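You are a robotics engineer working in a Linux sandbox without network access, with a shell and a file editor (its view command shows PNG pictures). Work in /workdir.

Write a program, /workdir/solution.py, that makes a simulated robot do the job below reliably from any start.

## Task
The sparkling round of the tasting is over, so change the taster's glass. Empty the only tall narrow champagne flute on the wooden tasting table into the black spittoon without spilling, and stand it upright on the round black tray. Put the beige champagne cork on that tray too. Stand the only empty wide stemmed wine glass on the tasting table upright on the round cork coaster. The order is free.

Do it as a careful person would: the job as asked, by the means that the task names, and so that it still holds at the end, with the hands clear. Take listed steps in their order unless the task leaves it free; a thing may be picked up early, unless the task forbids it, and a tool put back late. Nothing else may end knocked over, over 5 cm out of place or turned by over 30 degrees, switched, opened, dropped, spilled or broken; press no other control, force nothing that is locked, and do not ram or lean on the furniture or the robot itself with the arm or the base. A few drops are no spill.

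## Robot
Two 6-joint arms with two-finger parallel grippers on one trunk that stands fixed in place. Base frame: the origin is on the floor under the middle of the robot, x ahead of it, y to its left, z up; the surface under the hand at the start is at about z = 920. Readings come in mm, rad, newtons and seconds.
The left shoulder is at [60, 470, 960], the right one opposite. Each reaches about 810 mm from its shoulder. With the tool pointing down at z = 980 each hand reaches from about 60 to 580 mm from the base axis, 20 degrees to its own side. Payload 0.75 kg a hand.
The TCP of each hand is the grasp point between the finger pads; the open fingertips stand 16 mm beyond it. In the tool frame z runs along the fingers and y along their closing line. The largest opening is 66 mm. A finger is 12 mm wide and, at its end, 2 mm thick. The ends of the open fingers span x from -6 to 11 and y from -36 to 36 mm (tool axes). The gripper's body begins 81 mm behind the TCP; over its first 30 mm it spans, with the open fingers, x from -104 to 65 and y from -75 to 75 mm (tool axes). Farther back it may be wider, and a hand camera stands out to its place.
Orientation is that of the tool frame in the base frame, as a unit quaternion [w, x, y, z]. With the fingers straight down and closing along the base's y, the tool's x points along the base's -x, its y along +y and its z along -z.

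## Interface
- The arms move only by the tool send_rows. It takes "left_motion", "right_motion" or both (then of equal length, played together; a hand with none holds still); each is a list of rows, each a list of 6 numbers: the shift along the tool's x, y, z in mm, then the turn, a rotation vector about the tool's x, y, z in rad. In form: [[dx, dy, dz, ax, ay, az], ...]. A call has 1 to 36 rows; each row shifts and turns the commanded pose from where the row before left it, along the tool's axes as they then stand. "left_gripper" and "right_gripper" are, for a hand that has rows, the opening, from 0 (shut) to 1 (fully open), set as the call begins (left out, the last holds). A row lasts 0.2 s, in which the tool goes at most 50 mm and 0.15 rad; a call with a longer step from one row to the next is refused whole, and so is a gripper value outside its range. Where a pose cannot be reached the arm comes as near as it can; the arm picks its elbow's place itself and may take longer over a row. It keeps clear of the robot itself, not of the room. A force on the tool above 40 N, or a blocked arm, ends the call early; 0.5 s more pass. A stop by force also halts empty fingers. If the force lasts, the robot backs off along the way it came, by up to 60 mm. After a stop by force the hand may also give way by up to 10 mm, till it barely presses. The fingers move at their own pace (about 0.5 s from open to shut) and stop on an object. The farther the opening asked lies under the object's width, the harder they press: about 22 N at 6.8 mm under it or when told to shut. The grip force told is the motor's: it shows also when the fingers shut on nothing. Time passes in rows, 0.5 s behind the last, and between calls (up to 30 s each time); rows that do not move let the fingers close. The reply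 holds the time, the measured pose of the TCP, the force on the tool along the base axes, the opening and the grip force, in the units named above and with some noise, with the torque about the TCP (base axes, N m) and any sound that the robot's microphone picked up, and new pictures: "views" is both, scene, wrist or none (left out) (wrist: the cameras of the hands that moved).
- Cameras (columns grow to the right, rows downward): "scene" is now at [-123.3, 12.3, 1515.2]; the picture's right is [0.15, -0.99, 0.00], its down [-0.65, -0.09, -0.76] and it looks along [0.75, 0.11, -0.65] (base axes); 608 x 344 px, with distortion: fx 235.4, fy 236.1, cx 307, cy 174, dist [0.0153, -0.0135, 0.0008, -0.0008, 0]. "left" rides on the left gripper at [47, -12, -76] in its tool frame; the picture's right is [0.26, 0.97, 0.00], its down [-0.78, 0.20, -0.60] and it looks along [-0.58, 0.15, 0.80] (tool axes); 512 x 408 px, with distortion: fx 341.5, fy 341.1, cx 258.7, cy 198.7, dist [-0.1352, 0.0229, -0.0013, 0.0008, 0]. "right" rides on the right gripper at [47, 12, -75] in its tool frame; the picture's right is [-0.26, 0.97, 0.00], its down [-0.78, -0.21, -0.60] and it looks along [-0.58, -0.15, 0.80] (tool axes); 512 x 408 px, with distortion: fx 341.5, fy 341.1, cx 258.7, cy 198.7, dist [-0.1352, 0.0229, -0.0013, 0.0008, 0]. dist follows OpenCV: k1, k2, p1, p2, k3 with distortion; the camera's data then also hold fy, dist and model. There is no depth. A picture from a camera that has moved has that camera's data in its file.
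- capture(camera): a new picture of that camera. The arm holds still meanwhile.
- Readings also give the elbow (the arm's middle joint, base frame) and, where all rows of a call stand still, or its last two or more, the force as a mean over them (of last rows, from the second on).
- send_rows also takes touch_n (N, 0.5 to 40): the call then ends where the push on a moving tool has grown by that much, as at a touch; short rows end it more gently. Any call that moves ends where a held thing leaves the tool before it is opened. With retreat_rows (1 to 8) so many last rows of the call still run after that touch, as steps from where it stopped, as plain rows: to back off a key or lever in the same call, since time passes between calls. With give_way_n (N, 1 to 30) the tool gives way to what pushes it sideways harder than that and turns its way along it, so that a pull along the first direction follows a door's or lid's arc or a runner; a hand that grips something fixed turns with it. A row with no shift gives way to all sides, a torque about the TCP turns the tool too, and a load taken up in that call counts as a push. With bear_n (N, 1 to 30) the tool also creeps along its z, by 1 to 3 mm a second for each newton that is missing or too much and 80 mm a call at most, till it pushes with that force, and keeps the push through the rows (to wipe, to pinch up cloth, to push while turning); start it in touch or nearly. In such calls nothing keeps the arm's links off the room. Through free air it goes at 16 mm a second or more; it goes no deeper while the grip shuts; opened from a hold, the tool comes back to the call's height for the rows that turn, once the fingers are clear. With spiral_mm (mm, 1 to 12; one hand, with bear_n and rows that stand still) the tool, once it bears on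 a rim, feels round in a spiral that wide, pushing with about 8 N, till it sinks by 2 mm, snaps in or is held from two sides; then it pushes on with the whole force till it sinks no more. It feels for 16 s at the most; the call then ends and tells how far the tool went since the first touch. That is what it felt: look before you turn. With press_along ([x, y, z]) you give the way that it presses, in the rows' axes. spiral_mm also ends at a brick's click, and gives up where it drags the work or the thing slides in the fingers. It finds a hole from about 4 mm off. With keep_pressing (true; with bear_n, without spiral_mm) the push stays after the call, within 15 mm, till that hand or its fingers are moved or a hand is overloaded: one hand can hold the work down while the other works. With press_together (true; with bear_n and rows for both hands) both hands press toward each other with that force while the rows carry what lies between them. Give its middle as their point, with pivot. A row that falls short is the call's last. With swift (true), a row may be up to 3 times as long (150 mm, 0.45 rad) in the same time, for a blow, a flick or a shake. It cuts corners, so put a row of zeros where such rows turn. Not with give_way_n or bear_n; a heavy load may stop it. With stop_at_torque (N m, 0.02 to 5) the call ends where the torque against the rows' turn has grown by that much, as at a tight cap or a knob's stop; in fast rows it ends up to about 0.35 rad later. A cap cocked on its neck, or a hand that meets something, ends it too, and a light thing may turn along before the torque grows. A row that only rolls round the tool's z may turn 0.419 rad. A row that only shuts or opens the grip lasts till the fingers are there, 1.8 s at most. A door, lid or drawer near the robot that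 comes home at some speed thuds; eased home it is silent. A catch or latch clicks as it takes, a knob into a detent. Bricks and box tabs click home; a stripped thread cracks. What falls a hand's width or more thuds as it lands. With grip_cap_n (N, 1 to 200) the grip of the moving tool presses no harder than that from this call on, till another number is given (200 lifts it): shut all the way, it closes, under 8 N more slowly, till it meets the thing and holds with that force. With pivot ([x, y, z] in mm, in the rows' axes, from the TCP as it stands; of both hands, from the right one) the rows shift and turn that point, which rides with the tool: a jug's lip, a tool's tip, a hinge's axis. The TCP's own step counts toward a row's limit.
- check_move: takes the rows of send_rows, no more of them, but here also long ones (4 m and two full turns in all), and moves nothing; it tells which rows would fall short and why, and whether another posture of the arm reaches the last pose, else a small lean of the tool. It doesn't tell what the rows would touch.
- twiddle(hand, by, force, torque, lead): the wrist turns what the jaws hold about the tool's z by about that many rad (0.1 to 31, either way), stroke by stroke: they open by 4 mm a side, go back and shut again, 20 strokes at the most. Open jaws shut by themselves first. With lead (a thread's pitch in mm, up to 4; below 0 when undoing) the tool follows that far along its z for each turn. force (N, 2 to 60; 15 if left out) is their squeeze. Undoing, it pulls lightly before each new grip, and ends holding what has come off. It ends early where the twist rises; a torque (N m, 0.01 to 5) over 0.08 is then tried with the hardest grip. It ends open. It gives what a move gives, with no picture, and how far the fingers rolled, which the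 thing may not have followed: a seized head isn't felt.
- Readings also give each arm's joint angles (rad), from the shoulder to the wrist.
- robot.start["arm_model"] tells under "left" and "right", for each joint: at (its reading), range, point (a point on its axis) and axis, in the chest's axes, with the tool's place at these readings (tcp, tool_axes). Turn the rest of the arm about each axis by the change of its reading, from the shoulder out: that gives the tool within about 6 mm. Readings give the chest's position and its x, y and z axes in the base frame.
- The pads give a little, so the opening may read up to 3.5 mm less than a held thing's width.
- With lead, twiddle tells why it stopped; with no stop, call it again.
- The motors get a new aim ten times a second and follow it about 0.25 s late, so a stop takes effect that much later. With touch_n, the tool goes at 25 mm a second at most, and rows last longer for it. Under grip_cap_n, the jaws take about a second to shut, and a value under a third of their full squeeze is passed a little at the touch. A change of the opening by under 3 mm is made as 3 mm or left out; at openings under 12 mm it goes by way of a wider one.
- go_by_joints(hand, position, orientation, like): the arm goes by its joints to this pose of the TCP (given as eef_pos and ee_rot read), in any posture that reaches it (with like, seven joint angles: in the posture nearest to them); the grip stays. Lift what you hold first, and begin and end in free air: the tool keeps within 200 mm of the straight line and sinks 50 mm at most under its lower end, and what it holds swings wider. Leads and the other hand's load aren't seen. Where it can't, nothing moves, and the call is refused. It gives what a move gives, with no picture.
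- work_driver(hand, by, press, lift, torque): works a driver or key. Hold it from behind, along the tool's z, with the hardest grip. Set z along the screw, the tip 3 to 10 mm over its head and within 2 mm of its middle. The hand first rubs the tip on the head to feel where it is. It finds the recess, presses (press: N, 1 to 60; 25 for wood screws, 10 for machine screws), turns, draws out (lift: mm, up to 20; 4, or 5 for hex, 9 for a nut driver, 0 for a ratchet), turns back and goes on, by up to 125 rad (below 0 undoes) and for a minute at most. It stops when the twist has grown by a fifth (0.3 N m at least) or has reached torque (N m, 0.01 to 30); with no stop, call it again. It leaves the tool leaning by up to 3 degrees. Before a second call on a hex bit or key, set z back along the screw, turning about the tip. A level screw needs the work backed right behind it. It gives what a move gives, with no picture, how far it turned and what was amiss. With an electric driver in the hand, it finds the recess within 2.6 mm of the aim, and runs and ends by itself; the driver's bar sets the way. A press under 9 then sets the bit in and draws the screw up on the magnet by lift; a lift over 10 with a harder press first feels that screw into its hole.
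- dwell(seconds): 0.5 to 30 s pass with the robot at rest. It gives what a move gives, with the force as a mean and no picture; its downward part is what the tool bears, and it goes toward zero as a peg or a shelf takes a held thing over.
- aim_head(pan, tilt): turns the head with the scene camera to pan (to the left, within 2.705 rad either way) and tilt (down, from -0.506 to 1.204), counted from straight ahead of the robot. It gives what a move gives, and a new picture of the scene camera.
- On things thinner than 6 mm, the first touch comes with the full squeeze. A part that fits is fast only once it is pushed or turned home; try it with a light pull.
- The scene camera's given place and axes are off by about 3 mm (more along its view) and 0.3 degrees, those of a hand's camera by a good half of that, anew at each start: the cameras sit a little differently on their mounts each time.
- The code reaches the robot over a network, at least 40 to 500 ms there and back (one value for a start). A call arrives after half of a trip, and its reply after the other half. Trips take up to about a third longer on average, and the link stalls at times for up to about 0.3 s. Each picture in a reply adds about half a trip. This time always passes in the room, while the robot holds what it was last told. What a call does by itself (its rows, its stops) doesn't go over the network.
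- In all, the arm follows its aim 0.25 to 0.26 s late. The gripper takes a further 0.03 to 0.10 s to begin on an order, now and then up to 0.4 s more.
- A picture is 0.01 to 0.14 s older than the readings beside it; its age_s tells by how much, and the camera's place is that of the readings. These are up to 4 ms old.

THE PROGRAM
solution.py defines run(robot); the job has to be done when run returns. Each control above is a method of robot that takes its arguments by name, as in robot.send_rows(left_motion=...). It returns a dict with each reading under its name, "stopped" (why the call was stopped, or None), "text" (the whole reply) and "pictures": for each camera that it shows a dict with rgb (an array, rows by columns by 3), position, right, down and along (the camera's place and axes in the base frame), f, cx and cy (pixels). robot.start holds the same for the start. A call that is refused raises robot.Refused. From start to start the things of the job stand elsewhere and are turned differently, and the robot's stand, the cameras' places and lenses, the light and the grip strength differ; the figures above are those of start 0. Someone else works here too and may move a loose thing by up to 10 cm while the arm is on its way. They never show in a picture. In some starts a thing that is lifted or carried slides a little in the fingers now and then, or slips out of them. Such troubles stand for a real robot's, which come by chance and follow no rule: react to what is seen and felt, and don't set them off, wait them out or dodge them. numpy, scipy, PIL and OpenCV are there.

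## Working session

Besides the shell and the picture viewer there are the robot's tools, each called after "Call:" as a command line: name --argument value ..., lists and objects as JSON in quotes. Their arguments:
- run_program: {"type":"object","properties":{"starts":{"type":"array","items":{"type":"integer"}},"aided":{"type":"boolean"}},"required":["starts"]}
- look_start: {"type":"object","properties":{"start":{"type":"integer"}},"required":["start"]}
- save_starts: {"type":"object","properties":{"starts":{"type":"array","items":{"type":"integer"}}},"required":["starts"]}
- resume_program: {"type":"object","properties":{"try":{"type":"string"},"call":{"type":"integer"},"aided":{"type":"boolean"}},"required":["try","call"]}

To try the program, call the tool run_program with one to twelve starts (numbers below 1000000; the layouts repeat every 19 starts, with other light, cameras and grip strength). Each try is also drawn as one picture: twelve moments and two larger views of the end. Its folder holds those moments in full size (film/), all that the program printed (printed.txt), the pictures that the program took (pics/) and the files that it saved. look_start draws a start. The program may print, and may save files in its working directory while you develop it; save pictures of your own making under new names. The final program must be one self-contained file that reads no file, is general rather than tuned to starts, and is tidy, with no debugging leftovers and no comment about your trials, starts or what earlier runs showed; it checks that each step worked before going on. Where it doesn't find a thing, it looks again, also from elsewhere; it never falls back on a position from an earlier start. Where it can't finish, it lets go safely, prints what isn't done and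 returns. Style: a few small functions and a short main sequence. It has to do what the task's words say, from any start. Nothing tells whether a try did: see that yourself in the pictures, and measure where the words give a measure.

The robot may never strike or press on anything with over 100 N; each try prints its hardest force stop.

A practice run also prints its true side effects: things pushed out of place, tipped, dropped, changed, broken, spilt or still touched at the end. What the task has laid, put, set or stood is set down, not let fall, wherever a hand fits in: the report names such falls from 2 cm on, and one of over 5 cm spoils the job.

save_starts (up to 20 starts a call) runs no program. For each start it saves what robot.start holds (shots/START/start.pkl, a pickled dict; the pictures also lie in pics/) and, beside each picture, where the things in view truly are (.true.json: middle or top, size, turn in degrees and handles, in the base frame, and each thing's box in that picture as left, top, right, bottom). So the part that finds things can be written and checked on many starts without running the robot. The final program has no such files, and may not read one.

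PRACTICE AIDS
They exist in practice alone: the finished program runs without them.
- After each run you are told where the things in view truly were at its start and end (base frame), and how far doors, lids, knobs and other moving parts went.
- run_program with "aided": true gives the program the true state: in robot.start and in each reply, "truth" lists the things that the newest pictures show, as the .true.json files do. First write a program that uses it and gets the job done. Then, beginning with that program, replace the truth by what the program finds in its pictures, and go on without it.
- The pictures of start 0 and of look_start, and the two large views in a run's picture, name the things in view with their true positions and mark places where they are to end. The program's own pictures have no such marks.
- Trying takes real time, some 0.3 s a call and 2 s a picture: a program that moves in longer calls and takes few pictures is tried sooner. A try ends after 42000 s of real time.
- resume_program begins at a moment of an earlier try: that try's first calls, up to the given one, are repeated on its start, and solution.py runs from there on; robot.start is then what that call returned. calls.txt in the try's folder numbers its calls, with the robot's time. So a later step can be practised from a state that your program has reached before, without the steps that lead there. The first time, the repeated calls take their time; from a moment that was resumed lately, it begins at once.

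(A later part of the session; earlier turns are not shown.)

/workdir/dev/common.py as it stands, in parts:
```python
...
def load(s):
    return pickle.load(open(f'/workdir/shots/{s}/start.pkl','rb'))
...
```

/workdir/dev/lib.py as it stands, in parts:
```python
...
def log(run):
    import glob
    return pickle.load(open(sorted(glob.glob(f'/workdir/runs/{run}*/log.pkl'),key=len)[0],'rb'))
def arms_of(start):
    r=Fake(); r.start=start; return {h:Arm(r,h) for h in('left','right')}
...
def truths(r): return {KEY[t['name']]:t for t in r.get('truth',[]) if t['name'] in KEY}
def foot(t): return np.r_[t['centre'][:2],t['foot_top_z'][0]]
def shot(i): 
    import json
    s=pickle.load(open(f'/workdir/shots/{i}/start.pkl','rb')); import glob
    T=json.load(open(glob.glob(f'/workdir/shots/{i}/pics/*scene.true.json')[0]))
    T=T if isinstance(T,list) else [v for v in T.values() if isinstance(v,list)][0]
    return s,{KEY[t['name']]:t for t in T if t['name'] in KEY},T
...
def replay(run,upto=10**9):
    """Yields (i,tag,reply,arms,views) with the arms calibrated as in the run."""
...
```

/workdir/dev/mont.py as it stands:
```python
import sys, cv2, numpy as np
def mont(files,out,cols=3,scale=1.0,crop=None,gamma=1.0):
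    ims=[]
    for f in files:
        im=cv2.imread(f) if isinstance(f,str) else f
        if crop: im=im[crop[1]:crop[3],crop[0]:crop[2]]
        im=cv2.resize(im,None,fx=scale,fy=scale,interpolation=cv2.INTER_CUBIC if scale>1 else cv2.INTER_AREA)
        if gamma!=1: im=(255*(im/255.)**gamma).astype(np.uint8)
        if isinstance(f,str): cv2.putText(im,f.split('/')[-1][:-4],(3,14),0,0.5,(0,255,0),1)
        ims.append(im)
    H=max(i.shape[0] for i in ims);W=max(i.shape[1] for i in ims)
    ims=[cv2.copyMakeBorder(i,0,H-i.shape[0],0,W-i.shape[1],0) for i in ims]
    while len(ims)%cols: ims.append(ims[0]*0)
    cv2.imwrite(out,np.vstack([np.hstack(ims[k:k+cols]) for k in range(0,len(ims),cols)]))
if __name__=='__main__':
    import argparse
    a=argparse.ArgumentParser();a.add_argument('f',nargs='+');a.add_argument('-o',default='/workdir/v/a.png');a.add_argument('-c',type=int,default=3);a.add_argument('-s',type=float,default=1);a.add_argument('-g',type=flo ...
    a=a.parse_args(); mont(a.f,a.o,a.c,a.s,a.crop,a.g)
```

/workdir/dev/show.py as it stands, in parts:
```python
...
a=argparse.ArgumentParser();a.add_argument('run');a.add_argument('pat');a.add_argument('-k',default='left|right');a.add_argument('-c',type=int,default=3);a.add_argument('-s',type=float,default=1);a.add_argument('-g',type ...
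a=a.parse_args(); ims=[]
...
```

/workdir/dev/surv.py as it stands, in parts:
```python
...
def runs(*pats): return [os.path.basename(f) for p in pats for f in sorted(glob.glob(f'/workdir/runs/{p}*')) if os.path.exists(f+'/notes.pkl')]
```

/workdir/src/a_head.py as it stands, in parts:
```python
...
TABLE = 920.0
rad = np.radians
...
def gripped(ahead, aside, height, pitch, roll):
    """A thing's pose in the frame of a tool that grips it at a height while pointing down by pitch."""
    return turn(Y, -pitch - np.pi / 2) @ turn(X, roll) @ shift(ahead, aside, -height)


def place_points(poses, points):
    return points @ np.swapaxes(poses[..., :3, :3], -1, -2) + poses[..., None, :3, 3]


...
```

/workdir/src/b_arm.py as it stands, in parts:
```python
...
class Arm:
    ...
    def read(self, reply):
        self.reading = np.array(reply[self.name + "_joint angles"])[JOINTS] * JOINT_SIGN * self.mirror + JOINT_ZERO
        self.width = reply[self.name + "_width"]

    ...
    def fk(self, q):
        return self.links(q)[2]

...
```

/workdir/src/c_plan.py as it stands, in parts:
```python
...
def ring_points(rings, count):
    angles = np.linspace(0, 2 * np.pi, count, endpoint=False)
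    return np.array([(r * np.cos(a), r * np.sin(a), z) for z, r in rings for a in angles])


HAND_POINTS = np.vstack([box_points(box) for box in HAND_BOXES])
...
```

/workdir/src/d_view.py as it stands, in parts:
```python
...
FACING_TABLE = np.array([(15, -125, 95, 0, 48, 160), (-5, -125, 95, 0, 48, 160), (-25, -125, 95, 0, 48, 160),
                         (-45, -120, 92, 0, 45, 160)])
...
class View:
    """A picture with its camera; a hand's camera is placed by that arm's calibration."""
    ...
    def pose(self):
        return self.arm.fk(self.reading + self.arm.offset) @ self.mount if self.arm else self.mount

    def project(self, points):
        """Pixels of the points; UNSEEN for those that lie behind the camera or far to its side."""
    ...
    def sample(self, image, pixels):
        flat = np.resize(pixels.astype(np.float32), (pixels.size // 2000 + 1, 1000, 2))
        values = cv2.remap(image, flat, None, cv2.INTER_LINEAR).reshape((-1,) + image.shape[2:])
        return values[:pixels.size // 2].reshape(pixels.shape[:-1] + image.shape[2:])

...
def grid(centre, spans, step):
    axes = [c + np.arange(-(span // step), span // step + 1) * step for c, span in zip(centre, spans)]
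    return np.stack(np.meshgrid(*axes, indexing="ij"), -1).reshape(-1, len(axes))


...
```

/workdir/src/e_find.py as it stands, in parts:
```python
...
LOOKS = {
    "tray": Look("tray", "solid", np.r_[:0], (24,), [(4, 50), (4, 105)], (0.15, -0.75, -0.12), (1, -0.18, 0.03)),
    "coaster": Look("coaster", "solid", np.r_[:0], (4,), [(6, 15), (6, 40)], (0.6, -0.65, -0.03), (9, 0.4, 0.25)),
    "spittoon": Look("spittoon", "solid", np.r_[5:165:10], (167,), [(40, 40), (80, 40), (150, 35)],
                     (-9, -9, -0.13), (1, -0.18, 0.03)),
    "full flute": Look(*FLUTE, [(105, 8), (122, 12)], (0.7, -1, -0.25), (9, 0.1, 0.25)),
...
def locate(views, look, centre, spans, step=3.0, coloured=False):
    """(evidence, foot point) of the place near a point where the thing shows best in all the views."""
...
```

```bash
cd /workdir && cat src/f_jobs.py dev/tap.py dev/lib.py dev/surv.py dev/show.py
```

```text
# ---------------------------------------------------------------- the steps of a job

def confirm(arms, way, world, name):
    """Looks whether a thing is still at its place; if not, notes the new one."""
    load = place_points(way.arm.pose, load_points(way.name, way.grip)) if way.arm.holds else np.zeros((0, 3))
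    seen = next(sightings([scene_view(arms, load)], name, {}, world[name]), world[name])
    if apart(seen, world[name]) < 25:
        return True
    world[name] = seen
    return False


def withdraw(way, grasp):
    """Opens the hand, draws it back from a grasp and parks the arm."""
    way.arm.grip(1)
    way.arm.retreat(approach(way, grasp[None])[0], 0.6)
    way.arm.park(1)


def fetch(way, world):
    """Goes to the thing, corrects the grasp by two close looks on the way in, and grips."""
    arm, point, views = way.arm, world[way.name], []
    poses = pick_options(way, world)[0][1]
    path, grasp = arm.ik(poses[:7], way.branch), poses[-1]
    arm.park(way.branch)
    try:
        arm.swing(path[0])
        arm.follow(path)
        for distance in (STAND_OFF, 45):
            arm.glide(grasp @ shift(z=-distance), 0.5, 2)
            views.append(hand_view(arm))
            score, seen = locate(views, LOOKS[way.name], point, (24, 24, 6), 2)
            if score < 0.075 * len(views):
                raise Trouble(f"the {way.name} is not where it was seen")
            grasp = shift(*seen - point) @ poses[-1]
        arm.glide(grasp, 0.5, 1.5)
        arm.grip(0)
        if not arm.holds:
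            raise Trouble(f"the fingers missed the {way.name}")
    except Trouble:
        withdraw(way, grasp)
        raise
    world[way.name] = seen


def check_hold(way):
    """Makes sure that the thing is in the hand. A flute is looked at; returns how far it has slid."""
    before, view = way.grip, hand_view(way.arm)
    if not way.arm.holds:
        raise Trouble(f"the {way.name} has slipped out of the fingers")
    if "flute" in way.name:
        scale = np.array([1, 0.5, 1, rad(1), rad(0.5)])
        centre = (0, 0, JOBS[way.name].height + 36, -np.degrees(np.arcsin(before[2, 2])), 0)
        score, fit = best_fit(lambda fits: evidence(view, HELD_FLUTE, way.arm.pose @ gripped(*(fits * scale).T)),
                              centre, (6, 6, 48, 18, 3), 3.0)
        if score > 0.12:
            way.grip = gripped(*fit * scale * (1, 0, 1, 1, 0))
    return np.linalg.norm(way.grip[:3, 3] - before[:3, 3])


def lift(way):
    way.arm.glide(shift(z=LIFT) @ way.arm.pose, 0.4)
    if check_hold(way) > 25:
        raise Trouble(f"the {way.name} has slipped in the fingers")


def carry(arms, way, world, stage, target=None):
    """Takes the thing to where a stage begins, anew if it slides or the target moves; returns the stage's poses."""
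    for _ in range(4):
        _, legs, poses = stage(way, world, way.arm.pose)
        if legs is None:
            break
        course = poses @ way.grip
        for leg in legs:
            if np.ptp(leg, axis=0).max() > 0.02:
                way.arm.follow(leg, 0.6)
        if check_hold(way) < 15 and (target is None or confirm(arms, way, world, target)):
            return course @ np.linalg.inv(way.grip)
    raise Trouble(f"there is no way to take the {way.name} on")


def pour(way, poses):
    """Tilts the flute over the spittoon, lets it drain, and rights it again."""
    arm = way.arm
    path = arm.ik(poses, way.branch)
    try:
        arm.glide(poses[0], 0.5, 3)
        arm.follow(path[:9], 0.6)
        arm.glide(poses[8], 0.5, 2)
        arm.follow(path[9:], 0.3)
        arm.robot.dwell(seconds=2)
    finally:
        arm.retreat(poses, 0.7)


def set_down(way, world, goal):
    """Lowers the thing until it stands, lets go and leaves."""
    way.arm.glide(shift(z=52) @ goal, 0.4, 2)
    way.arm.lower(goal, 20)
    world[way.name] = (goal @ way.grip)[:3, 3]
    withdraw(way, way.arm.pose)


def put_back(arms, way, world):
    """Ends a job that went wrong: sets down what is still held, if possible where it came from."""
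    try:
        goal = carry(arms, way, world, plan_return)[-1]
    except Trouble:
        goal = shift(z=TABLE - (way.arm.pose @ way.grip)[2, 3]) @ way.arm.pose
    if way.arm.holds:
        set_down(way, world, goal)
    else:
        withdraw(way, way.arm.pose)


def do_job(arms, way, world):
    fetch(way, world)
    try:
        lift(way)
        if way.name == "full flute":
            pour(way, carry(arms, way, world, plan_pour, "spittoon"))
            way.name, world["flute"] = "flute", world.pop("full flute")
        set_down(way, world, carry(arms, way, world, plan_place, JOBS[way.name].target)[-1])
    except Trouble:
        put_back(arms, way, world)
        raise


def unfinished(world):
    """The things that are seen, but not on their targets or still full."""
    room = {"tray": 115, "coaster": 11}
    return [name for name, job in JOBS.items() if name in world and (
        name == "full flute" or job.target not in world or apart(world[name], world[job.target]) > room[job.target])]


def run(robot):
    arms, world = [Arm(robot, name) for name in ("left", "right")], {}
    for arm in arms:
        calibrate(arm, views_from(arm, FACING_ROOM))
    for attempts_left in range(8, -1, -1):
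        world = survey(arms, world)
        _, way = plan_next(arms, world, unfinished(world))
        if way is None or not attempts_left:
            break
        try:
            do_job(arms, way, world)
        except Trouble as trouble:
            print("Trouble:", trouble)
    print("Not done:", unfinished(world) or "nothing", "- not found:", unseen(world) or "nothing")


import pickle, sys, time
np.set_printoptions(precision=0, suppress=True, linewidth=200)
KEY={'champagne flute':'flute','spittoon':'spittoon','round tray':'tray','champagne cork':'cork','white wine glass':'glass','coaster':'coaster'}
LOG=[]; TRUTH={}; NOTES=[]
def where():
    f=sys._getframe(2); names=[]; thing=''
    while f:
        n=f.f_code.co_name
        if n in('survey','fetch','lift','carry','check_hold','confirm','pour','set_down','withdraw','put_back','lower','grip','park'): names.append(n)
        if 'way' in f.f_locals and n=='do_job': thing=f.f_locals['way'].name
        f=f.f_back
    return (thing+' '+'/'.join(names[::-1])).strip() or 'calibrate'
class Tap:
    def __init__(s,robot): s.robot=robot; s.start=robot.start; s.Refused=robot.Refused; s.note('start','start',{},robot.start)
    def note(s,tag,name,kw,r):
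        for t in r.get('truth',[]):
            if t['name'] in KEY:
                n=KEY[t['name']]
                if n in TRUTH and n not in tag and 'survey' not in tag and np.linalg.norm(np.subtract(t['centre'],TRUTH[n]['centre']))>8: print('EVENT',len(LOG),tag,n,TRUTH[n]['centre'],t['centre'],t['tilt'])
                TRUTH[n]=t
        LOG.append((tag,name,kw,r))
    def __getattr__(s,name):
        def f(**kw):
            r=getattr(s.robot,name)(**kw); s.note(where(),name,kw,r); return r
        return f
def _wrap(name,after):
    inner=globals()[name]
    def outer(*a):
        out=inner(*a); after(out,*a); return out
    globals()[name]=outer
def _survey(w,arms,known):
    NOTES.append((len(LOG),dict(known),dict(w)))
    o=f"S{len(LOG)} j{len(w['jar'])}"
    for n,p in w.items():
        t=TRUTH.get(n.split()[-1])
        if n!='jar' and t and (apart(p,np.array(t['centre']))>5 or t['tilt']>8): o+=f" {n}{(p-t['centre'])[:2]}"+(f"t{t['tilt']}" if t['tilt']>8 else '')
    print(o,*unseen(w),'todo',*unfinished(w))
def _hold(d,way):
    t=TRUTH.get(way.name.split()[-1]); M=way.arm.pose
    if t:
        e=(M@way.grip@[0,0,SHAPE[way.name][-1,0]/2,1])[:3]-t['centre']
        if np.abs(e).max()>6 or t['tilt']>4 or d>8: print('  H',len(LOG),way.name,way.arm.name[0],e,'t',t['tilt'],'w',way.arm.width,'d',round(d))
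_wrap('survey',_survey); _wrap('check_hold',_hold)
_run=run
def run(robot):
    try: _run(Tap(robot))
    finally: pickle.dump(LOG,open('log.pkl','wb')); pickle.dump(NOTES,open('notes.pkl','wb')); print('calls',len(LOG),'cpu',round(time.process_time()))
import sys,time,pickle; sys.path.insert(0,'/workdir/dev')
import common as C
from mont import mont
import os
exec(''.join(open(f'/workdir/src/{f}.py').read() for f in ('a_head','b_arm','c_plan','d_view','e_find','f_jobs') if os.path.exists(f'/workdir/src/{f}.py')))
class Fake: pass
def log(run):
    import glob
    return pickle.load(open(sorted(glob.glob(f'/workdir/runs/{run}*/log.pkl'),key=len)[0],'rb'))
def arms_of(start):
    r=Fake(); r.start=start; return {h:Arm(r,h) for h in('left','right')}
def read_pose(r,h):
    p,R=C.pose(r,h); T=np.eye(4); T[:3,:3]=R; T[:3,3]=p; return T
KEY={'champagne flute':'flute','spittoon':'spittoon','round tray':'tray','champagne cork':'cork','white wine glass':'glass','coaster':'coaster'}
def truths(r): return {KEY[t['name']]:t for t in r.get('truth',[]) if t['name'] in KEY}
def foot(t): return np.r_[t['centre'][:2],t['foot_top_z'][0]]
def shot(i): 
    import json
    s=pickle.load(open(f'/workdir/shots/{i}/start.pkl','rb')); import glob
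    T=json.load(open(glob.glob(f'/workdir/shots/{i}/pics/*scene.true.json')[0]))
    T=T if isinstance(T,list) else [v for v in T.values() if isinstance(v,list)][0]
    return s,{KEY[t['name']]:t for t in T if t['name'] in KEY},T
def draw(view,name,pose,half=60,s=4,im=None):
    a,b=outline(LOOKS[name],pose[None],view.pose[:3,3]); px=view.project((a+b)[0]/2); c=(px.max(0)+px.min(0))/2
    M=np.array([[s,0,s*(half-c[0])],[0,s,s*(half-c[1])]],float)
    im=cv2.warpAffine((255*(view.rgb[:,:,::-1]/255.)**.7).astype(np.uint8),M,(2*half*s,2*half*s),flags=cv2.INTER_CUBIC)
    for p in px@M[:,:2].T+M[:,2]: cv2.circle(im,tuple(np.round(p).astype(int)),1,(0,255,0),-1)
    return im
def replay(run,upto=10**9):
    """Yields (i,tag,reply,arms,views) with the arms calibrated as in the run."""
    L=log(run); A=arms_of(L[0][3]); cal={h:[] for h in A}
    for i,(tag,name,kw,r) in enumerate(L[:upto+1]):
        V={}
        for a in A.values(): a.read(r)
        for k,p in r.get('pictures',{}).items():
            V[k]=View(p,A.get(k))
            if k in A and tag=='calibrate':
                cal[k].append(V[k])
                if len(cal[k])==len(FACING_ROOM): calibrate(A[k],cal[k]); A[k].cal=cal[k]
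        yield i,tag,r,A,V
from lib import *
import glob
def surveys(run):
    """Yields (call, views, known, truth, jars, arms) for each survey of a logged run."""
    N={n[0]-1:n for n in pickle.load(open(f'/workdir/runs/{run}/notes.pkl','rb'))}; views=[]; T={}; J={}
    for i,tag,r,A,V in replay(run):
        T.update(truths(r))
        for t in r.get('truth',[]):
            if t['name'] in('jar lid','aroma jar'): J[round(t['centre'][1]/20)]=np.r_[t['centre'][:2],TABLE]
        if tag=='survey':
            for k,v in V.items():
                if k=='scene':
                    hid=[]
                    for _,fore,hand in (a.links(a.joints) for a in A.values()): hid+=[place_points(fore,FOREARM_POINTS),place_points(hand,HAND_POINTS)]
                    v=View(r['pictures'][k],hiding=hid)
                views.append(v)
        if i in N: yield i,views,N[i][1],dict(T),list(J.values()),A,N[i][2]; views=[]
def runs(*pats): return [os.path.basename(f) for p in pats for f in sorted(glob.glob(f'/workdir/runs/{p}*')) if os.path.exists(f+'/notes.pkl')]
from lib import *
import argparse,re
a=argparse.ArgumentParser();a.add_argument('run');a.add_argument('pat');a.add_argument('-k',default='left|right');a.add_argument('-c',type=int,default=3);a.add_argument('-s',type=float,default=1);a.add_argument('-g',type=float,default=1);a.add_argument('-o',default='/workdir/v/a.png');a.add_argument('--crop',type=int,nargs=4)
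a=a.parse_args(); ims=[]
for run in a.run.split(','):
  for i,(tag,name,kw,r) in enumerate(log(run)):
    if re.search(a.pat,tag):
        for k,p in r.get('pictures',{}).items():
            if re.search(a.k,k):
                im=p['rgb'][:,:,::-1].copy()
                if a.crop: im=im[a.crop[1]:a.crop[3],a.crop[0]:a.crop[2]].copy()
                cv2.putText(im,f'{run} {i} {tag}',(3,12),0,.45,(0,255,0)); ims.append(im)
mont(ims,a.o,a.c,a.s,None,a.g)
```

```bash
cd /workdir && cat dev/cover.py dev/own.py dev/score3.py dev/plantest.py; cat > dev/ranges.py <<'E'
from lib import *
np.set_printoptions(precision=0,suppress=True,linewidth=200)
for i in range(19):
    s,T,all_=shot(i)
    print(i,' '.join(f"{n[:4]}{np.array(T[n]['centre'][:2])}" if n in T else n+'-' for n in('flute','glass','cork','spittoon','tray','coaster')))
print([ (t['name'],t['centre']) for t in all_])
E
cd dev && python3 ranges.py; nproc
```

```text
from lib import *
L=log('010_start1'); A=arms_of(L[0][3]); V={}
for tag,name,kw,r in L:
    for h in A:
        if tag=='look0' and h in r.get('pictures',{}): A[h].read(r); V[h]=View(r['pictures'][h],A[h])
im=np.hstack([np.where(V[h].clear[...,None]>0,V[h].rgb,V[h].rgb//2+[0,100,0]).astype(np.uint8) for h in V])[:,:,::-1]
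P=grid((460,0,TABLE),(200,480,0),20)
def cov(h,q,z):
    v=V[h]; s=A[h].side; v.reading=rad(q)*[s,1,1,s,1,s]
    return v.sample(v.clear,v.project(P+[0,0,z]))>0
rows=[]
for q in [(-15,-128,100,0,55,160),(-50,-120,95,0,50,160),(-15,-125,95,0,45,165),(-40,-120,90,0,42,165),(-60,-110,85,0,38,165),(10,-125,95,0,45,165),(-30,-110,75,0,50,170),(-55,-100,70,0,45,170),(-5,-110,75,0,50,170)]:
    a=cov('left',q,0); b=cov('left',q,150); v=V['left']; T=A['left'].fk(v.reading)
    print(q,v.pose[:3,3].round(),T[:3,3].round(),np.degrees(np.arcsin(-v.pose[2,2])).round(),a.mean().round(2),(a&b).mean().round(2),place_points(T,HAND_POINTS)[:,2].min().round())
    m=np.dstack([a*200,b*200,0*a]).reshape(21,49,3)[::-1,::-1].astype(np.uint8); m[:,24,2]=255; rows.append(cv2.copyMakeBorder(cv2.resize(m,None,fx=6,fy=6,interpolation=0),3,3,3,3,0,value=(255,255,255)))
mont(rows,'/workdir/v/b.png',3); b=cv2.imread('/workdir/v/b.png'); mont([im,b],'/workdir/v/a.png',1)
print(np.degrees(A['left'].limits))
from surv import *
np.set_printoptions(precision=0,suppress=True,linewidth=200)
for run in sys.argv[1:]:
    S=[(i,views,T,W,A) for i,views,known,T,J,A,W in surveys(run)]; vs=[]
    for i,tag,r,A,V in replay(run):
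        if tag.endswith('fetch') and V and 'fallen' not in tag:
            vs+=V.values(); name=tag[:-6]
            if len(vs)==2:
                _,views,T,W,_=[s for s in S if s[0]<i][-1]; t=foot(T[name.split()[-1]]); a=vs[0].arm
                own=[v for v in views if v.arm and v.arm.name==a.name]; sc,p=locate(vs,LOOKS[name],t,(24,24,6),2); s2,q=locate(own,LOOKS[name],W[name],(18,18,0)); tg=JOBS[name].target
                s3,g=locate(own,LOOKS[tg],W[tg],(18,18,0)); R=a.pose[:3,2]; R=turn(Z,np.arctan2(R[1],R[0]))[:3,:3]
                print(run[9:],name,a.name[0],f'close {sc:.2f}',p-t,'fwd',(p-t)@R,'pool',(W[name]-t)[:2],f'own {s2:.2f}',(q-t)[:2],'| target pool',(W[tg]-foot(T[tg]))[:2],f'own {s3:.2f}',(g-foot(T[tg]))[:2]); vs=[]
        elif 'survey' in tag: vs=[]
from surv import *
exec(open('dev/score.py').read().split('out=[]')[0])
def ev(view,look,poses,coloured,fields):
    colour,seen=np.where(coloured,colour_match(view,look,poses),1) if np.any(coloured) and view.tones is not None else np.ones((2,len(poses)))
    S=np.tile(-.1*seen,(len(fields),1)); likely=np.flatnonzero(colour>.35)
    for part in (likely[f:f+1000] for f in range(0,len(likely),1000)):
        a,b=(view.project(p) for p in outline(look,poses[part],view.pose[:3,3])); (u,v),m=np.moveaxis(b-a,-1,0),(a+b)/2
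        c,s=(u*u-v*v)/(u*u+v*v+1e-9),2*u*v/(u*u+v*v+1e-9); clear=view.sample(view.clear,m)
        for k,F in enumerate(fields):
            e=view.sample(F,m); sup=(e[...,0]*c+e[...,1]*s).clip(0)**3*(1.4*colour[part,None]).clip(max=1)
            S[k,part]=((sup-e[...,2])*clear).mean(1)
    return S
VAR=[(2.8,.15,0,4),(2.8,.04,.35,4),(4.5,.05,.35,4),(4.5,.03,.5,4),(7,.04,.45,4),(7,.1,.3,4)]
def fields(v):
    out=[]
    for g,a,b,sg in VAR:
        e=v.edge_field((g,0,0)); out.append(np.dstack([e,a+b*cv2.GaussianBlur(np.linalg.norm(e,axis=2)**3,(0,0),sg)]))
    return out
R=[]
for run in sys.argv[2:]:
  for n,(i,views,known,T,J,A,W) in enumerate(surveys(run)):
    base={k:foot(T[k]) for k in FLOOR}; full=apart(foot(T['flute']),base['tray'])>120
    if n not in(0,2,3) or (run=='018_start9' and n): continue
    for v in views:
        v.tones
        for k in FLOOR: explain(v,k,W[k])
    F=[fields(v) for v in views]
    for name in('flute','glass'):
        if name=='flute' and (full or n==3): continue
        if name=='glass' and n==2: continue
        t=foot(T[name]); pl=supported(base,grid((440,40,0),(200,480,0),4)); col=pl[:,2]==TABLE
        M=np.array([ev(v,LOOKS[name],shift(*pl.T),col,f) for v,f in zip(views,F)],np.float32); r=apart(pl,t)
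        ok=(r>40)&(apart(pl,foot(T['glass' if name=='flute' else 'flute']))>56)&(apart(pl,foot(T['spittoon']))>75)
        row=[]
        for k in range(len(VAR)):
            s=sum(cv2.dilate(m[k].reshape(101,-1),np.ones((4,4))) for m in M).ravel(); row.append((s[r<14].max(),s[ok].max(),np.percentile(s[ok],90)))
        R.append((name,run,n,row))
  for i,tag,r,A,V in replay(run):
    name=tag.split()[-2] if tag.endswith('fetch') else ''
    if name in('flute','glass') and V and name in truths(r):
        v=list(V.values())[0]; t=foot(truths(r)[name]); 
        if apart(v.arm.pose[:3,3],t)>100: continue
        _,p=locate([v],LOOKS[name],t,(20,20,6),2); pl=grid(p,(60,60,0),2); rr=apart(pl,p)
        S=ev(v,LOOKS[name],shift(*pl.T),False,fields(v)); R.append(('close '+name,run,i,[(s[rr<5].max(),s[rr>20].max(),0) for s in S]))
pickle.dump(R,open(sys.argv[1],'wb'))
from lib import *
def world_of(i):
    s,t,T=shot(i); w={k:np.r_[v['centre'][:2],TABLE] for k,v in t.items()}; w['full flute']=w.pop('flute')
    w['jar']=[np.r_[j['centre'][:2],TABLE] for j in T if j['name']=='aroma jar']; return s,w
if __name__=='__main__':
  for i in map(int,sys.argv[1:]):
    s,w=world_of(i); arms=list(arms_of(s).values()); t0=time.time(); out=f'{i}'
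    while unfinished(w):
        c,way=plan_next(arms,w,unfinished(w))
        if way is None: out+=f' | {unfinished(w)} NONE'; break
        n=way.name; c,way,spot=plan_job(arms,w,n)
        out+=f' | {n} {way.arm.name[0]}{way.branch} s{way.side} p{np.degrees(np.arcsin(-way.grip[2,2])):.0f} {c:.2f}'; del w[n]; w[n.replace('full ','')]=spot
    print(out,f'{time.time()-t0:.0f}s',flush=True)
0 flut[394. 142.] glas[487. 303.] cork[303.  19.] spit[641. 201.] tray[ 491. -110.] coas[348. 303.]
1 flut[395. 118.] glas[459. 271.] cork[305.  75.] spit[612. 205.] tray[ 560. -107.] coas[349. 230.]
2 flut[433. 197.] glas[424. 407.] cork[306. 169.] spit[635. 204.] tray[403. -58.] coas[287. 273.]
3 flut[337.  57.] glas[425. 258.] cork[361. -44.] spit[505.  25.] tray[ 496. -255.] coas[290. 190.]
4 flut[368. 220.] glas[495. 214.] cork[296.  41.] spit[687. 243.] tray[515. -79.] coas[292. 384.]
5 flut[418.  26.] glas[430. 283.] cork[292.  34.] spit[586. 116.] tray[ 473. -188.] coas[358. 146.]
6 flut[420. -55.] glas[373. 140.] cork[ 260. -244.] spit[ 565. -109.] tray[ 439. -360.] coas[ 297. -116.]
7 flut[432. 103.] glas[431. 289.] cork[307.  26.] spit[598. 128.] tray[ 527. -141.] coas[305. 226.]
8 flut[286.  46.] glas[408. 395.] cork[ 260. -105.] spit[561.  76.] tray[ 505. -191.] coas[397. 162.]
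9 flut[ 412. -190.] glas[448.  68.] cork[ 255. -464.] spit[ 579. -156.] tray[ 536. -426.] coas[ 300. -123.]
10 flut[336. 131.] glas[363. 390.] cork[418.  94.] spit[641. 234.] tray[473. -85.] coas[408. 262.]
11 flut[283.  82.] glas[384. 343.] cork[282. -11.] spit[458.  73.] tray[ 506. -173.] coas[281. 206.]
12 flut[430. 105.] glas[412. 386.] cork[282.  56.] spit[598. 156.] tray[ 496. -116.] coas[309. 214.]
13 flut[321. -26.] glas[382. 249.] cork[ 288. -176.] spit[534.  53.] tray[ 473. -241.] coas[320.  97.]
14 flut[445. 149.] glas[452. 413.] cork[320.  94.] spit[633. 177.] tray[573. -96.] coas[314. 300.]
15 flut[352. 185.] glas[519. 325.] cork[317.  -7.] spit[649. 157.] tray[ 523. -120.] coas[370. 317.]
16 flut[471. 221.] glas[450. 346.] cork[266. 131.] spit[643. 266.] tray[487. -19.] coas[312. 363.]
17 flut[389. 155.] glas[419. 312.] cork[282. 150.] spit[584. 261.] tray[469. -65.] coas[285. 290.]
18 flut[ 440. -124.] glas[429. 106.] cork[ 270. -129.] spit[ 622. -128.] tray[ 526. -392.] coas[289.  21.]
[('champagne flute', [440.0, -124.0, 1028.0]), ('spittoon', [622.0, -128.0, 1003.0]), ('round tray', [526.0, -392.0, 932.0]), ('champagne cork', [270.0, -129.0, 944.0]), ('white wine glass', [429.0, 106.0, 1026.0]), ('coaster', [289.0, 21.0, 923.0]), ('jar lid', [564.0, 387.0, 981.0]), ('aroma jar', [564.0, 387.0, 952.0]), ('jar lid', [566.0, 309.0, 981.0]), ('aroma jar', [566.0, 309.0, 952.0]), ('dark chocolate', [571.0, -607.0, 933.0]), ('dark chocolate', [559.0, -637.0, 933.0]), ('small dish', [580.0, -628.0, 930.0]), ('jar lid', [564.0, 231.0, 981.0]), ('right table drawer', [464.0, -528.0, 799.0]), ('dark chocolate', [601.0, -619.0, 933.0])]
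2
```

```bash
cd /workdir/dev && python3 show.py 018_start9 '^survey' -c 3 -s 0.8 -k 'left|right|scene' 2>&1 | tail -2; python3 - <<'E'
from lib import *
L=log('018_start9')
ims=[]
for i,(tag,name,kw,r) in enumerate(L):
    if tag=='survey':
        for k,p in r.get('pictures',{}).items():
            if len(ims)<9: ims.append(p['rgb'][:,:,::-1].copy())
mont(ims,'/workdir/v/a.png',3,0.9,None,1)
E
```

```text
(no output)
```

View /workdir/v/a.png

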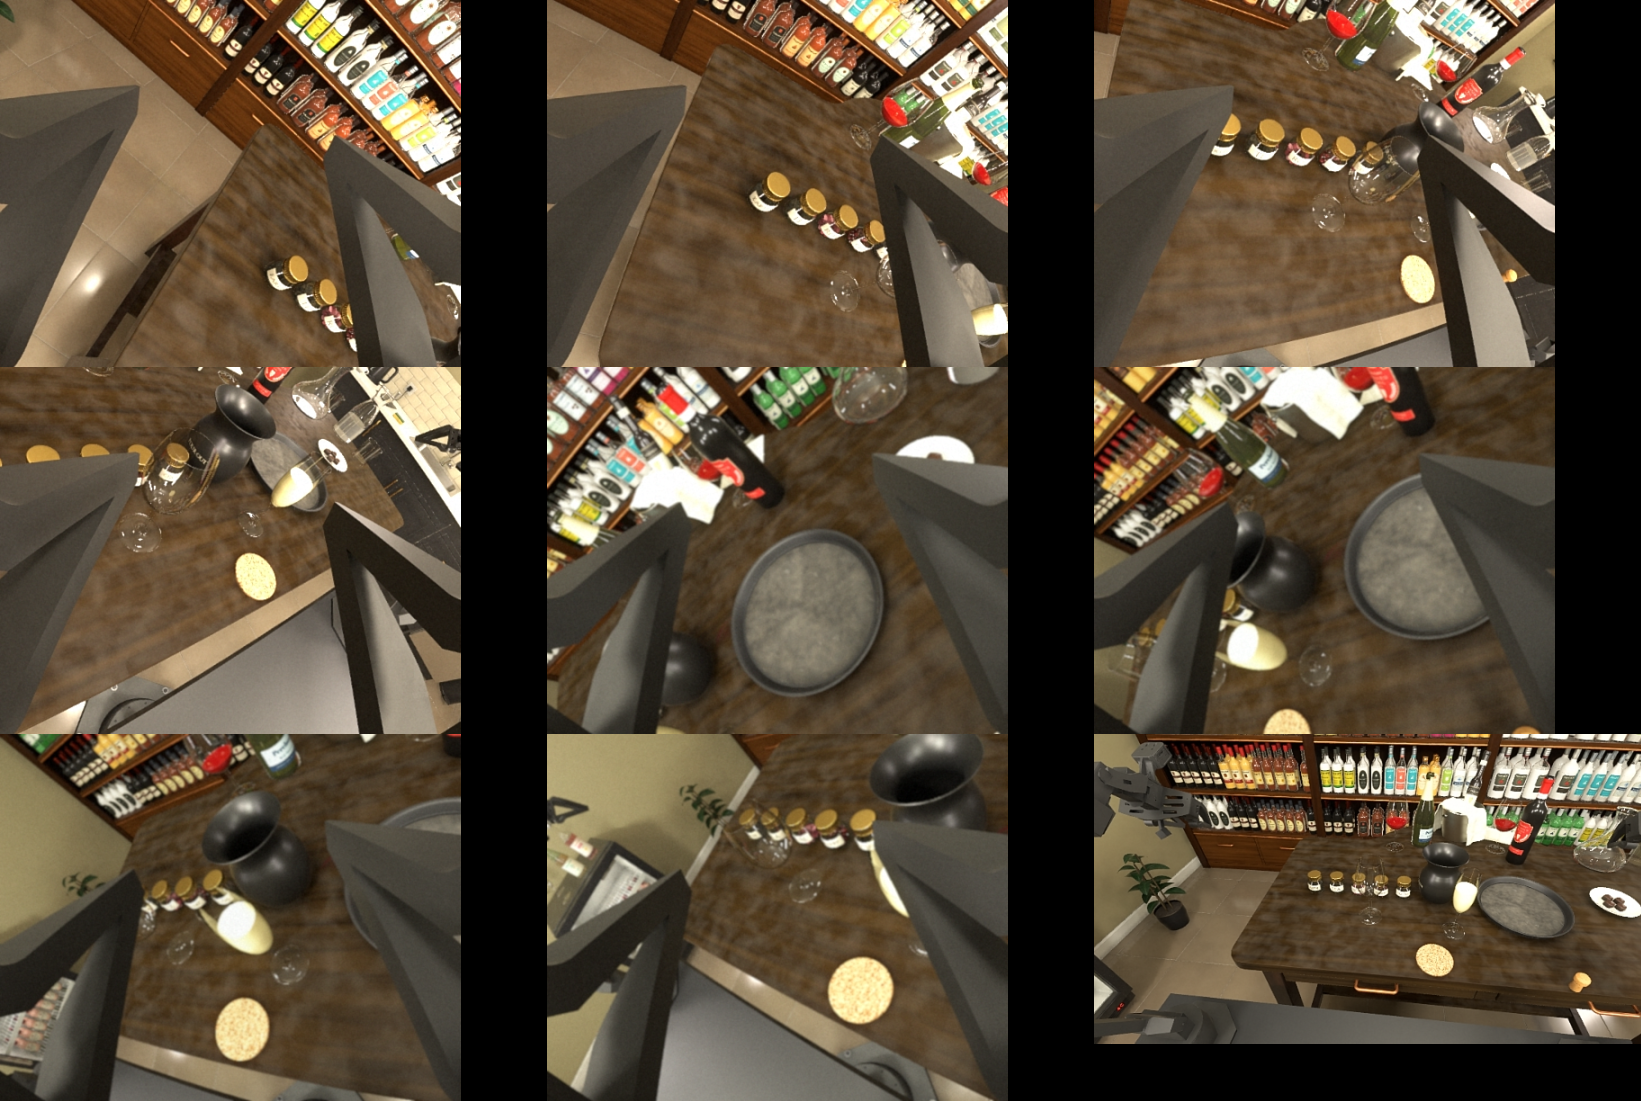

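```bash
cd /workdir/dev && cat > cover.py <<'E'
from lib import *
L=log('018_start9'); A=arms_of(L[0][3]); V={}
for tag,name,kw,r in L:
    for h in A:
        if tag=='survey' and h in r.get('pictures',{}) and h not in V: A[h].read(r); V[h]=View(r['pictures'][h],A[h])
P=grid((460,0,TABLE),(240,560,0),20)
def cov(h,q,z):
    v=V[h]; v.reading=rad(q)*A[h].mirror
    return np.all([v.sample(v.clear,v.project(P+[dx,dy,z]))>0 for dx,dy in((20,0),(-20,0),(0,20),(0,-20))],0)
def show(sets):
    rows=[]
    for S in sets:
        for q in S:
            V['left'].reading=rad(q); T=A['left'].fk(rad(q)); v=V['left']
            print(q,v.pose[:3,3].round(),T[:3,3].round(),np.degrees(np.arcsin(-v.pose[2,2])).round(),place_points(T,HAND_POINTS)[:,2].min().round())
        print()
        for zs in((0,),(0,180)):
            c=sum(np.all([cov('left',q,z) for z in zs],0).astype(int) for q in S).reshape(25,57)[::-1,::-1]
            m=np.array([(0,0,0),(0,0,200),(0,200,200),(0,200,0),(255,200,0),(255,255,255)],np.uint8)[c.clip(0,5)]; m[:,28]=m[:,28]//2; m[:,4]//=2; m[22]//=2
            rows.append(cv2.copyMakeBorder(cv2.resize(m,None,fx=8,fy=8,interpolation=0),3,3,3,3,0,value=(255,255,255)))
    mont(rows,'/workdir/v/a.png',2)
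if __name__=='__main__':
    hi=lambda w,s=-125,e=95,p=48:(w,s,e,0,p,160)
    show([FACING_TABLE,[hi(10),hi(-20),hi(-45,-120,92,45),hi(-35,-125,95,68),hi(-12,-125,95,68),hi(12,-125,95,68)],
      [hi(10),hi(-15),hi(-42,-120,92,45),hi(-30,-120,92,65),hi(5,-120,92,68)],
      [hi(0,-110,85,50),hi(-30,-110,85,50),hi(-55,-105,80,48),hi(-42,-110,85,68),hi(-10,-115,88,76),hi(20,-115,88,76)]])
E
python3 cover.py
```

```text
[  15 -125   95    0   48  160] [ 260.  552. 1361.] [ 325.  541. 1299.] 46.0 1228.0
[  -5 -125   95    0   48  160] [ 276.  478. 1361.] [ 334.  446. 1299.] 46.0 1228.0
[ -25 -125   95    0   48  160] [ 266.  404. 1361.] [ 309.  354. 1299.] 46.0 1228.0
[ -45 -120   92    0   45  160] [ 251.  318. 1368.] [ 274.  256. 1307.] 45.0 1234.0

(10, -125, 95, 0, 48, 160) [ 267.  534. 1361.] [ 330.  518. 1299.] 46.0 1228.0
(-20, -125, 95, 0, 48, 160) [ 271.  422. 1361.] [ 318.  376. 1299.] 46.0 1228.0
(-45, -120, 92, 0, 45, 160) [ 251.  318. 1368.] [ 274.  256. 1307.] 45.0 1234.0
(-35, -125, 95, 0, 68, 160) [ 245.  374. 1316.] [ 258.  331. 1237.] 62.0 1213.0
(-12, -125, 95, 0, 68, 160) [ 268.  454. 1316.] [ 297.  420. 1237.] 62.0 1213.0
(12, -125, 95, 0, 68, 160) [ 257.  540. 1316.] [ 297.  520. 1237.] 62.0 1213.0

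(10, -125, 95, 0, 48, 160) [ 267.  534. 1361.] [ 330.  518. 1299.] 46.0 1228.0
(-15, -125, 95, 0, 48, 160) [ 274.  441. 1361.] [ 325.  399. 1299.] 46.0 1228.0
(-42, -120, 92, 0, 45, 160) [ 258.  328. 1368.] [ 285.  267. 1307.] 45.0 1234.0
(-30, -120, 92, 0, 65, 160) [ 277.  376. 1323.] [ 295.  334. 1245.] 61.0 1219.0
(5, -120, 92, 0, 68, 160) [ 290.  517. 1317.] [ 324.  493. 1237.] 63.0 1213.0

(0, -110, 85, 0, 50, 160) [ 357.  497. 1358.] [ 409.  470. 1290.] 52.0 1234.0
(-30, -110, 85, 0, 50, 160) [ 331.  345. 1358.] [ 362.  296. 1290.] 52.0 1234.0
(-55, -105, 80, 0, 48, 160) [ 267.  221. 1371.] [ 276.  161. 1304.] 50.0 1244.0
(-42, -110, 85, 0, 68, 160) [ 290.  299. 1319.] [ 293.  260. 1238.] 65.0 1213.0
(-10, -115, 88, 0, 76, 160) [ 311.  453. 1306.] [ 325.  423. 1222.] 68.0 1198.0
(20, -115, 88, 0, 76, 160) [ 285.  581. 1306.] [ 313.  562. 1222.] 68.0 1198.0
```

View /workdir/v/a.png

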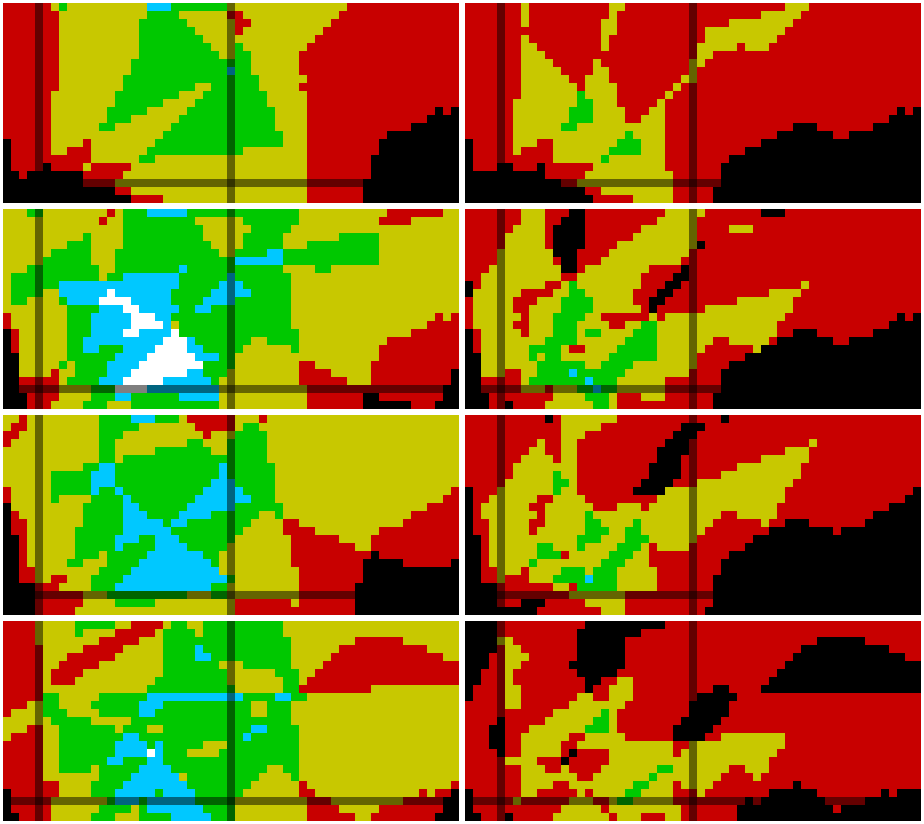

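```bash
cd /workdir/dev && cat > t1.py <<'E'
from surv import *
np.set_printoptions(precision=0,suppress=True,linewidth=200)
ims=[]
for run in runs('017','018'):
    N=pickle.load(open(f'/workdir/runs/{run}/notes.pkl','rb')); L=log(run)
    for i,tag,r,A,V in replay(run):
        if tag=='glass carry/check_hold' and V:
            v=list(V.values())[0]; W=[n[2] for n in N if n[0]<=i][-1]; T=truths(r)
            if 'coaster' not in T: print(run,i,'no coaster'); continue
            t=foot(T['coaster']); sc,p=locate([v],LOOKS['coaster'],W['coaster'],(24,24,0),2)
            g=(v.arm.pose@gripped(2,0,42,rad(23),0))[:3,3]
            end=[truths(x[3]) for x in L[i:] if x[0]=='survey' and 'glass' in truths(x[3])]
            e=(foot(end[0]['glass'])-t)[:2] if end else None
            print(run,i,v.arm.name[0],f'{sc:.2f}','close-true',(p-t)[:2],'pool-true',(W['coaster']-t)[:2],'end',e,'would end',None if e is None else e+(p-W['coaster'])[:2])
            im=v.rgb[:,:,::-1].copy()
            for q in v.project(ring_points([(4,50)],40)+p): cv2.circle(im,tuple(q.astype(int)),1,(0,255,0),-1)
            ims.append(im)
mont(ims[:8],'/workdir/v/a.png',4,0.75)
E
python3 t1.py
```

```text
017_start0 131 l 0.00 close-true [-23. -22.] pool-true [3. 4.] end [9. 1.] would end [-17. -25.]
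017_start102 126 l 0.00 close-true [-22. -27.] pool-true [ 4. -1.] end [1. 0.] would end [-25. -26.]
017_start108 194 l 0.00 close-true [-24. -24.] pool-true [2. 1.] end [9. 3.] would end [-17. -23.]
018_start1 124 l 0.00 close-true [-24. -25.] pool-true [2. 0.] end [-4. -3.] would end [-30. -29.]
018_start15 126 l 0.00 close-true [-20. -27.] pool-true [ 6. -1.] end [1. 1.] would end [-25. -25.]
018_start17 181 l 0.00 close-true [-28. -27.] pool-true [-2. -2.] end [11.  4.] would end [-15. -22.]
018_start3 59 l 0.00 close-true [-26. -24.] pool-true [0. 2.] end [ 2. -1.] would end [-24. -27.]
018_start4 127 l 0.00 close-true [-22. -27.] pool-true [ 4. -1.] end [2. 8.] would end [-24. -18.]
018_start4 241 l 0.00 close-true [-23. -27.] pool-true [ 3. -1.] end [0. 5.] would end [-26. -21.]
```

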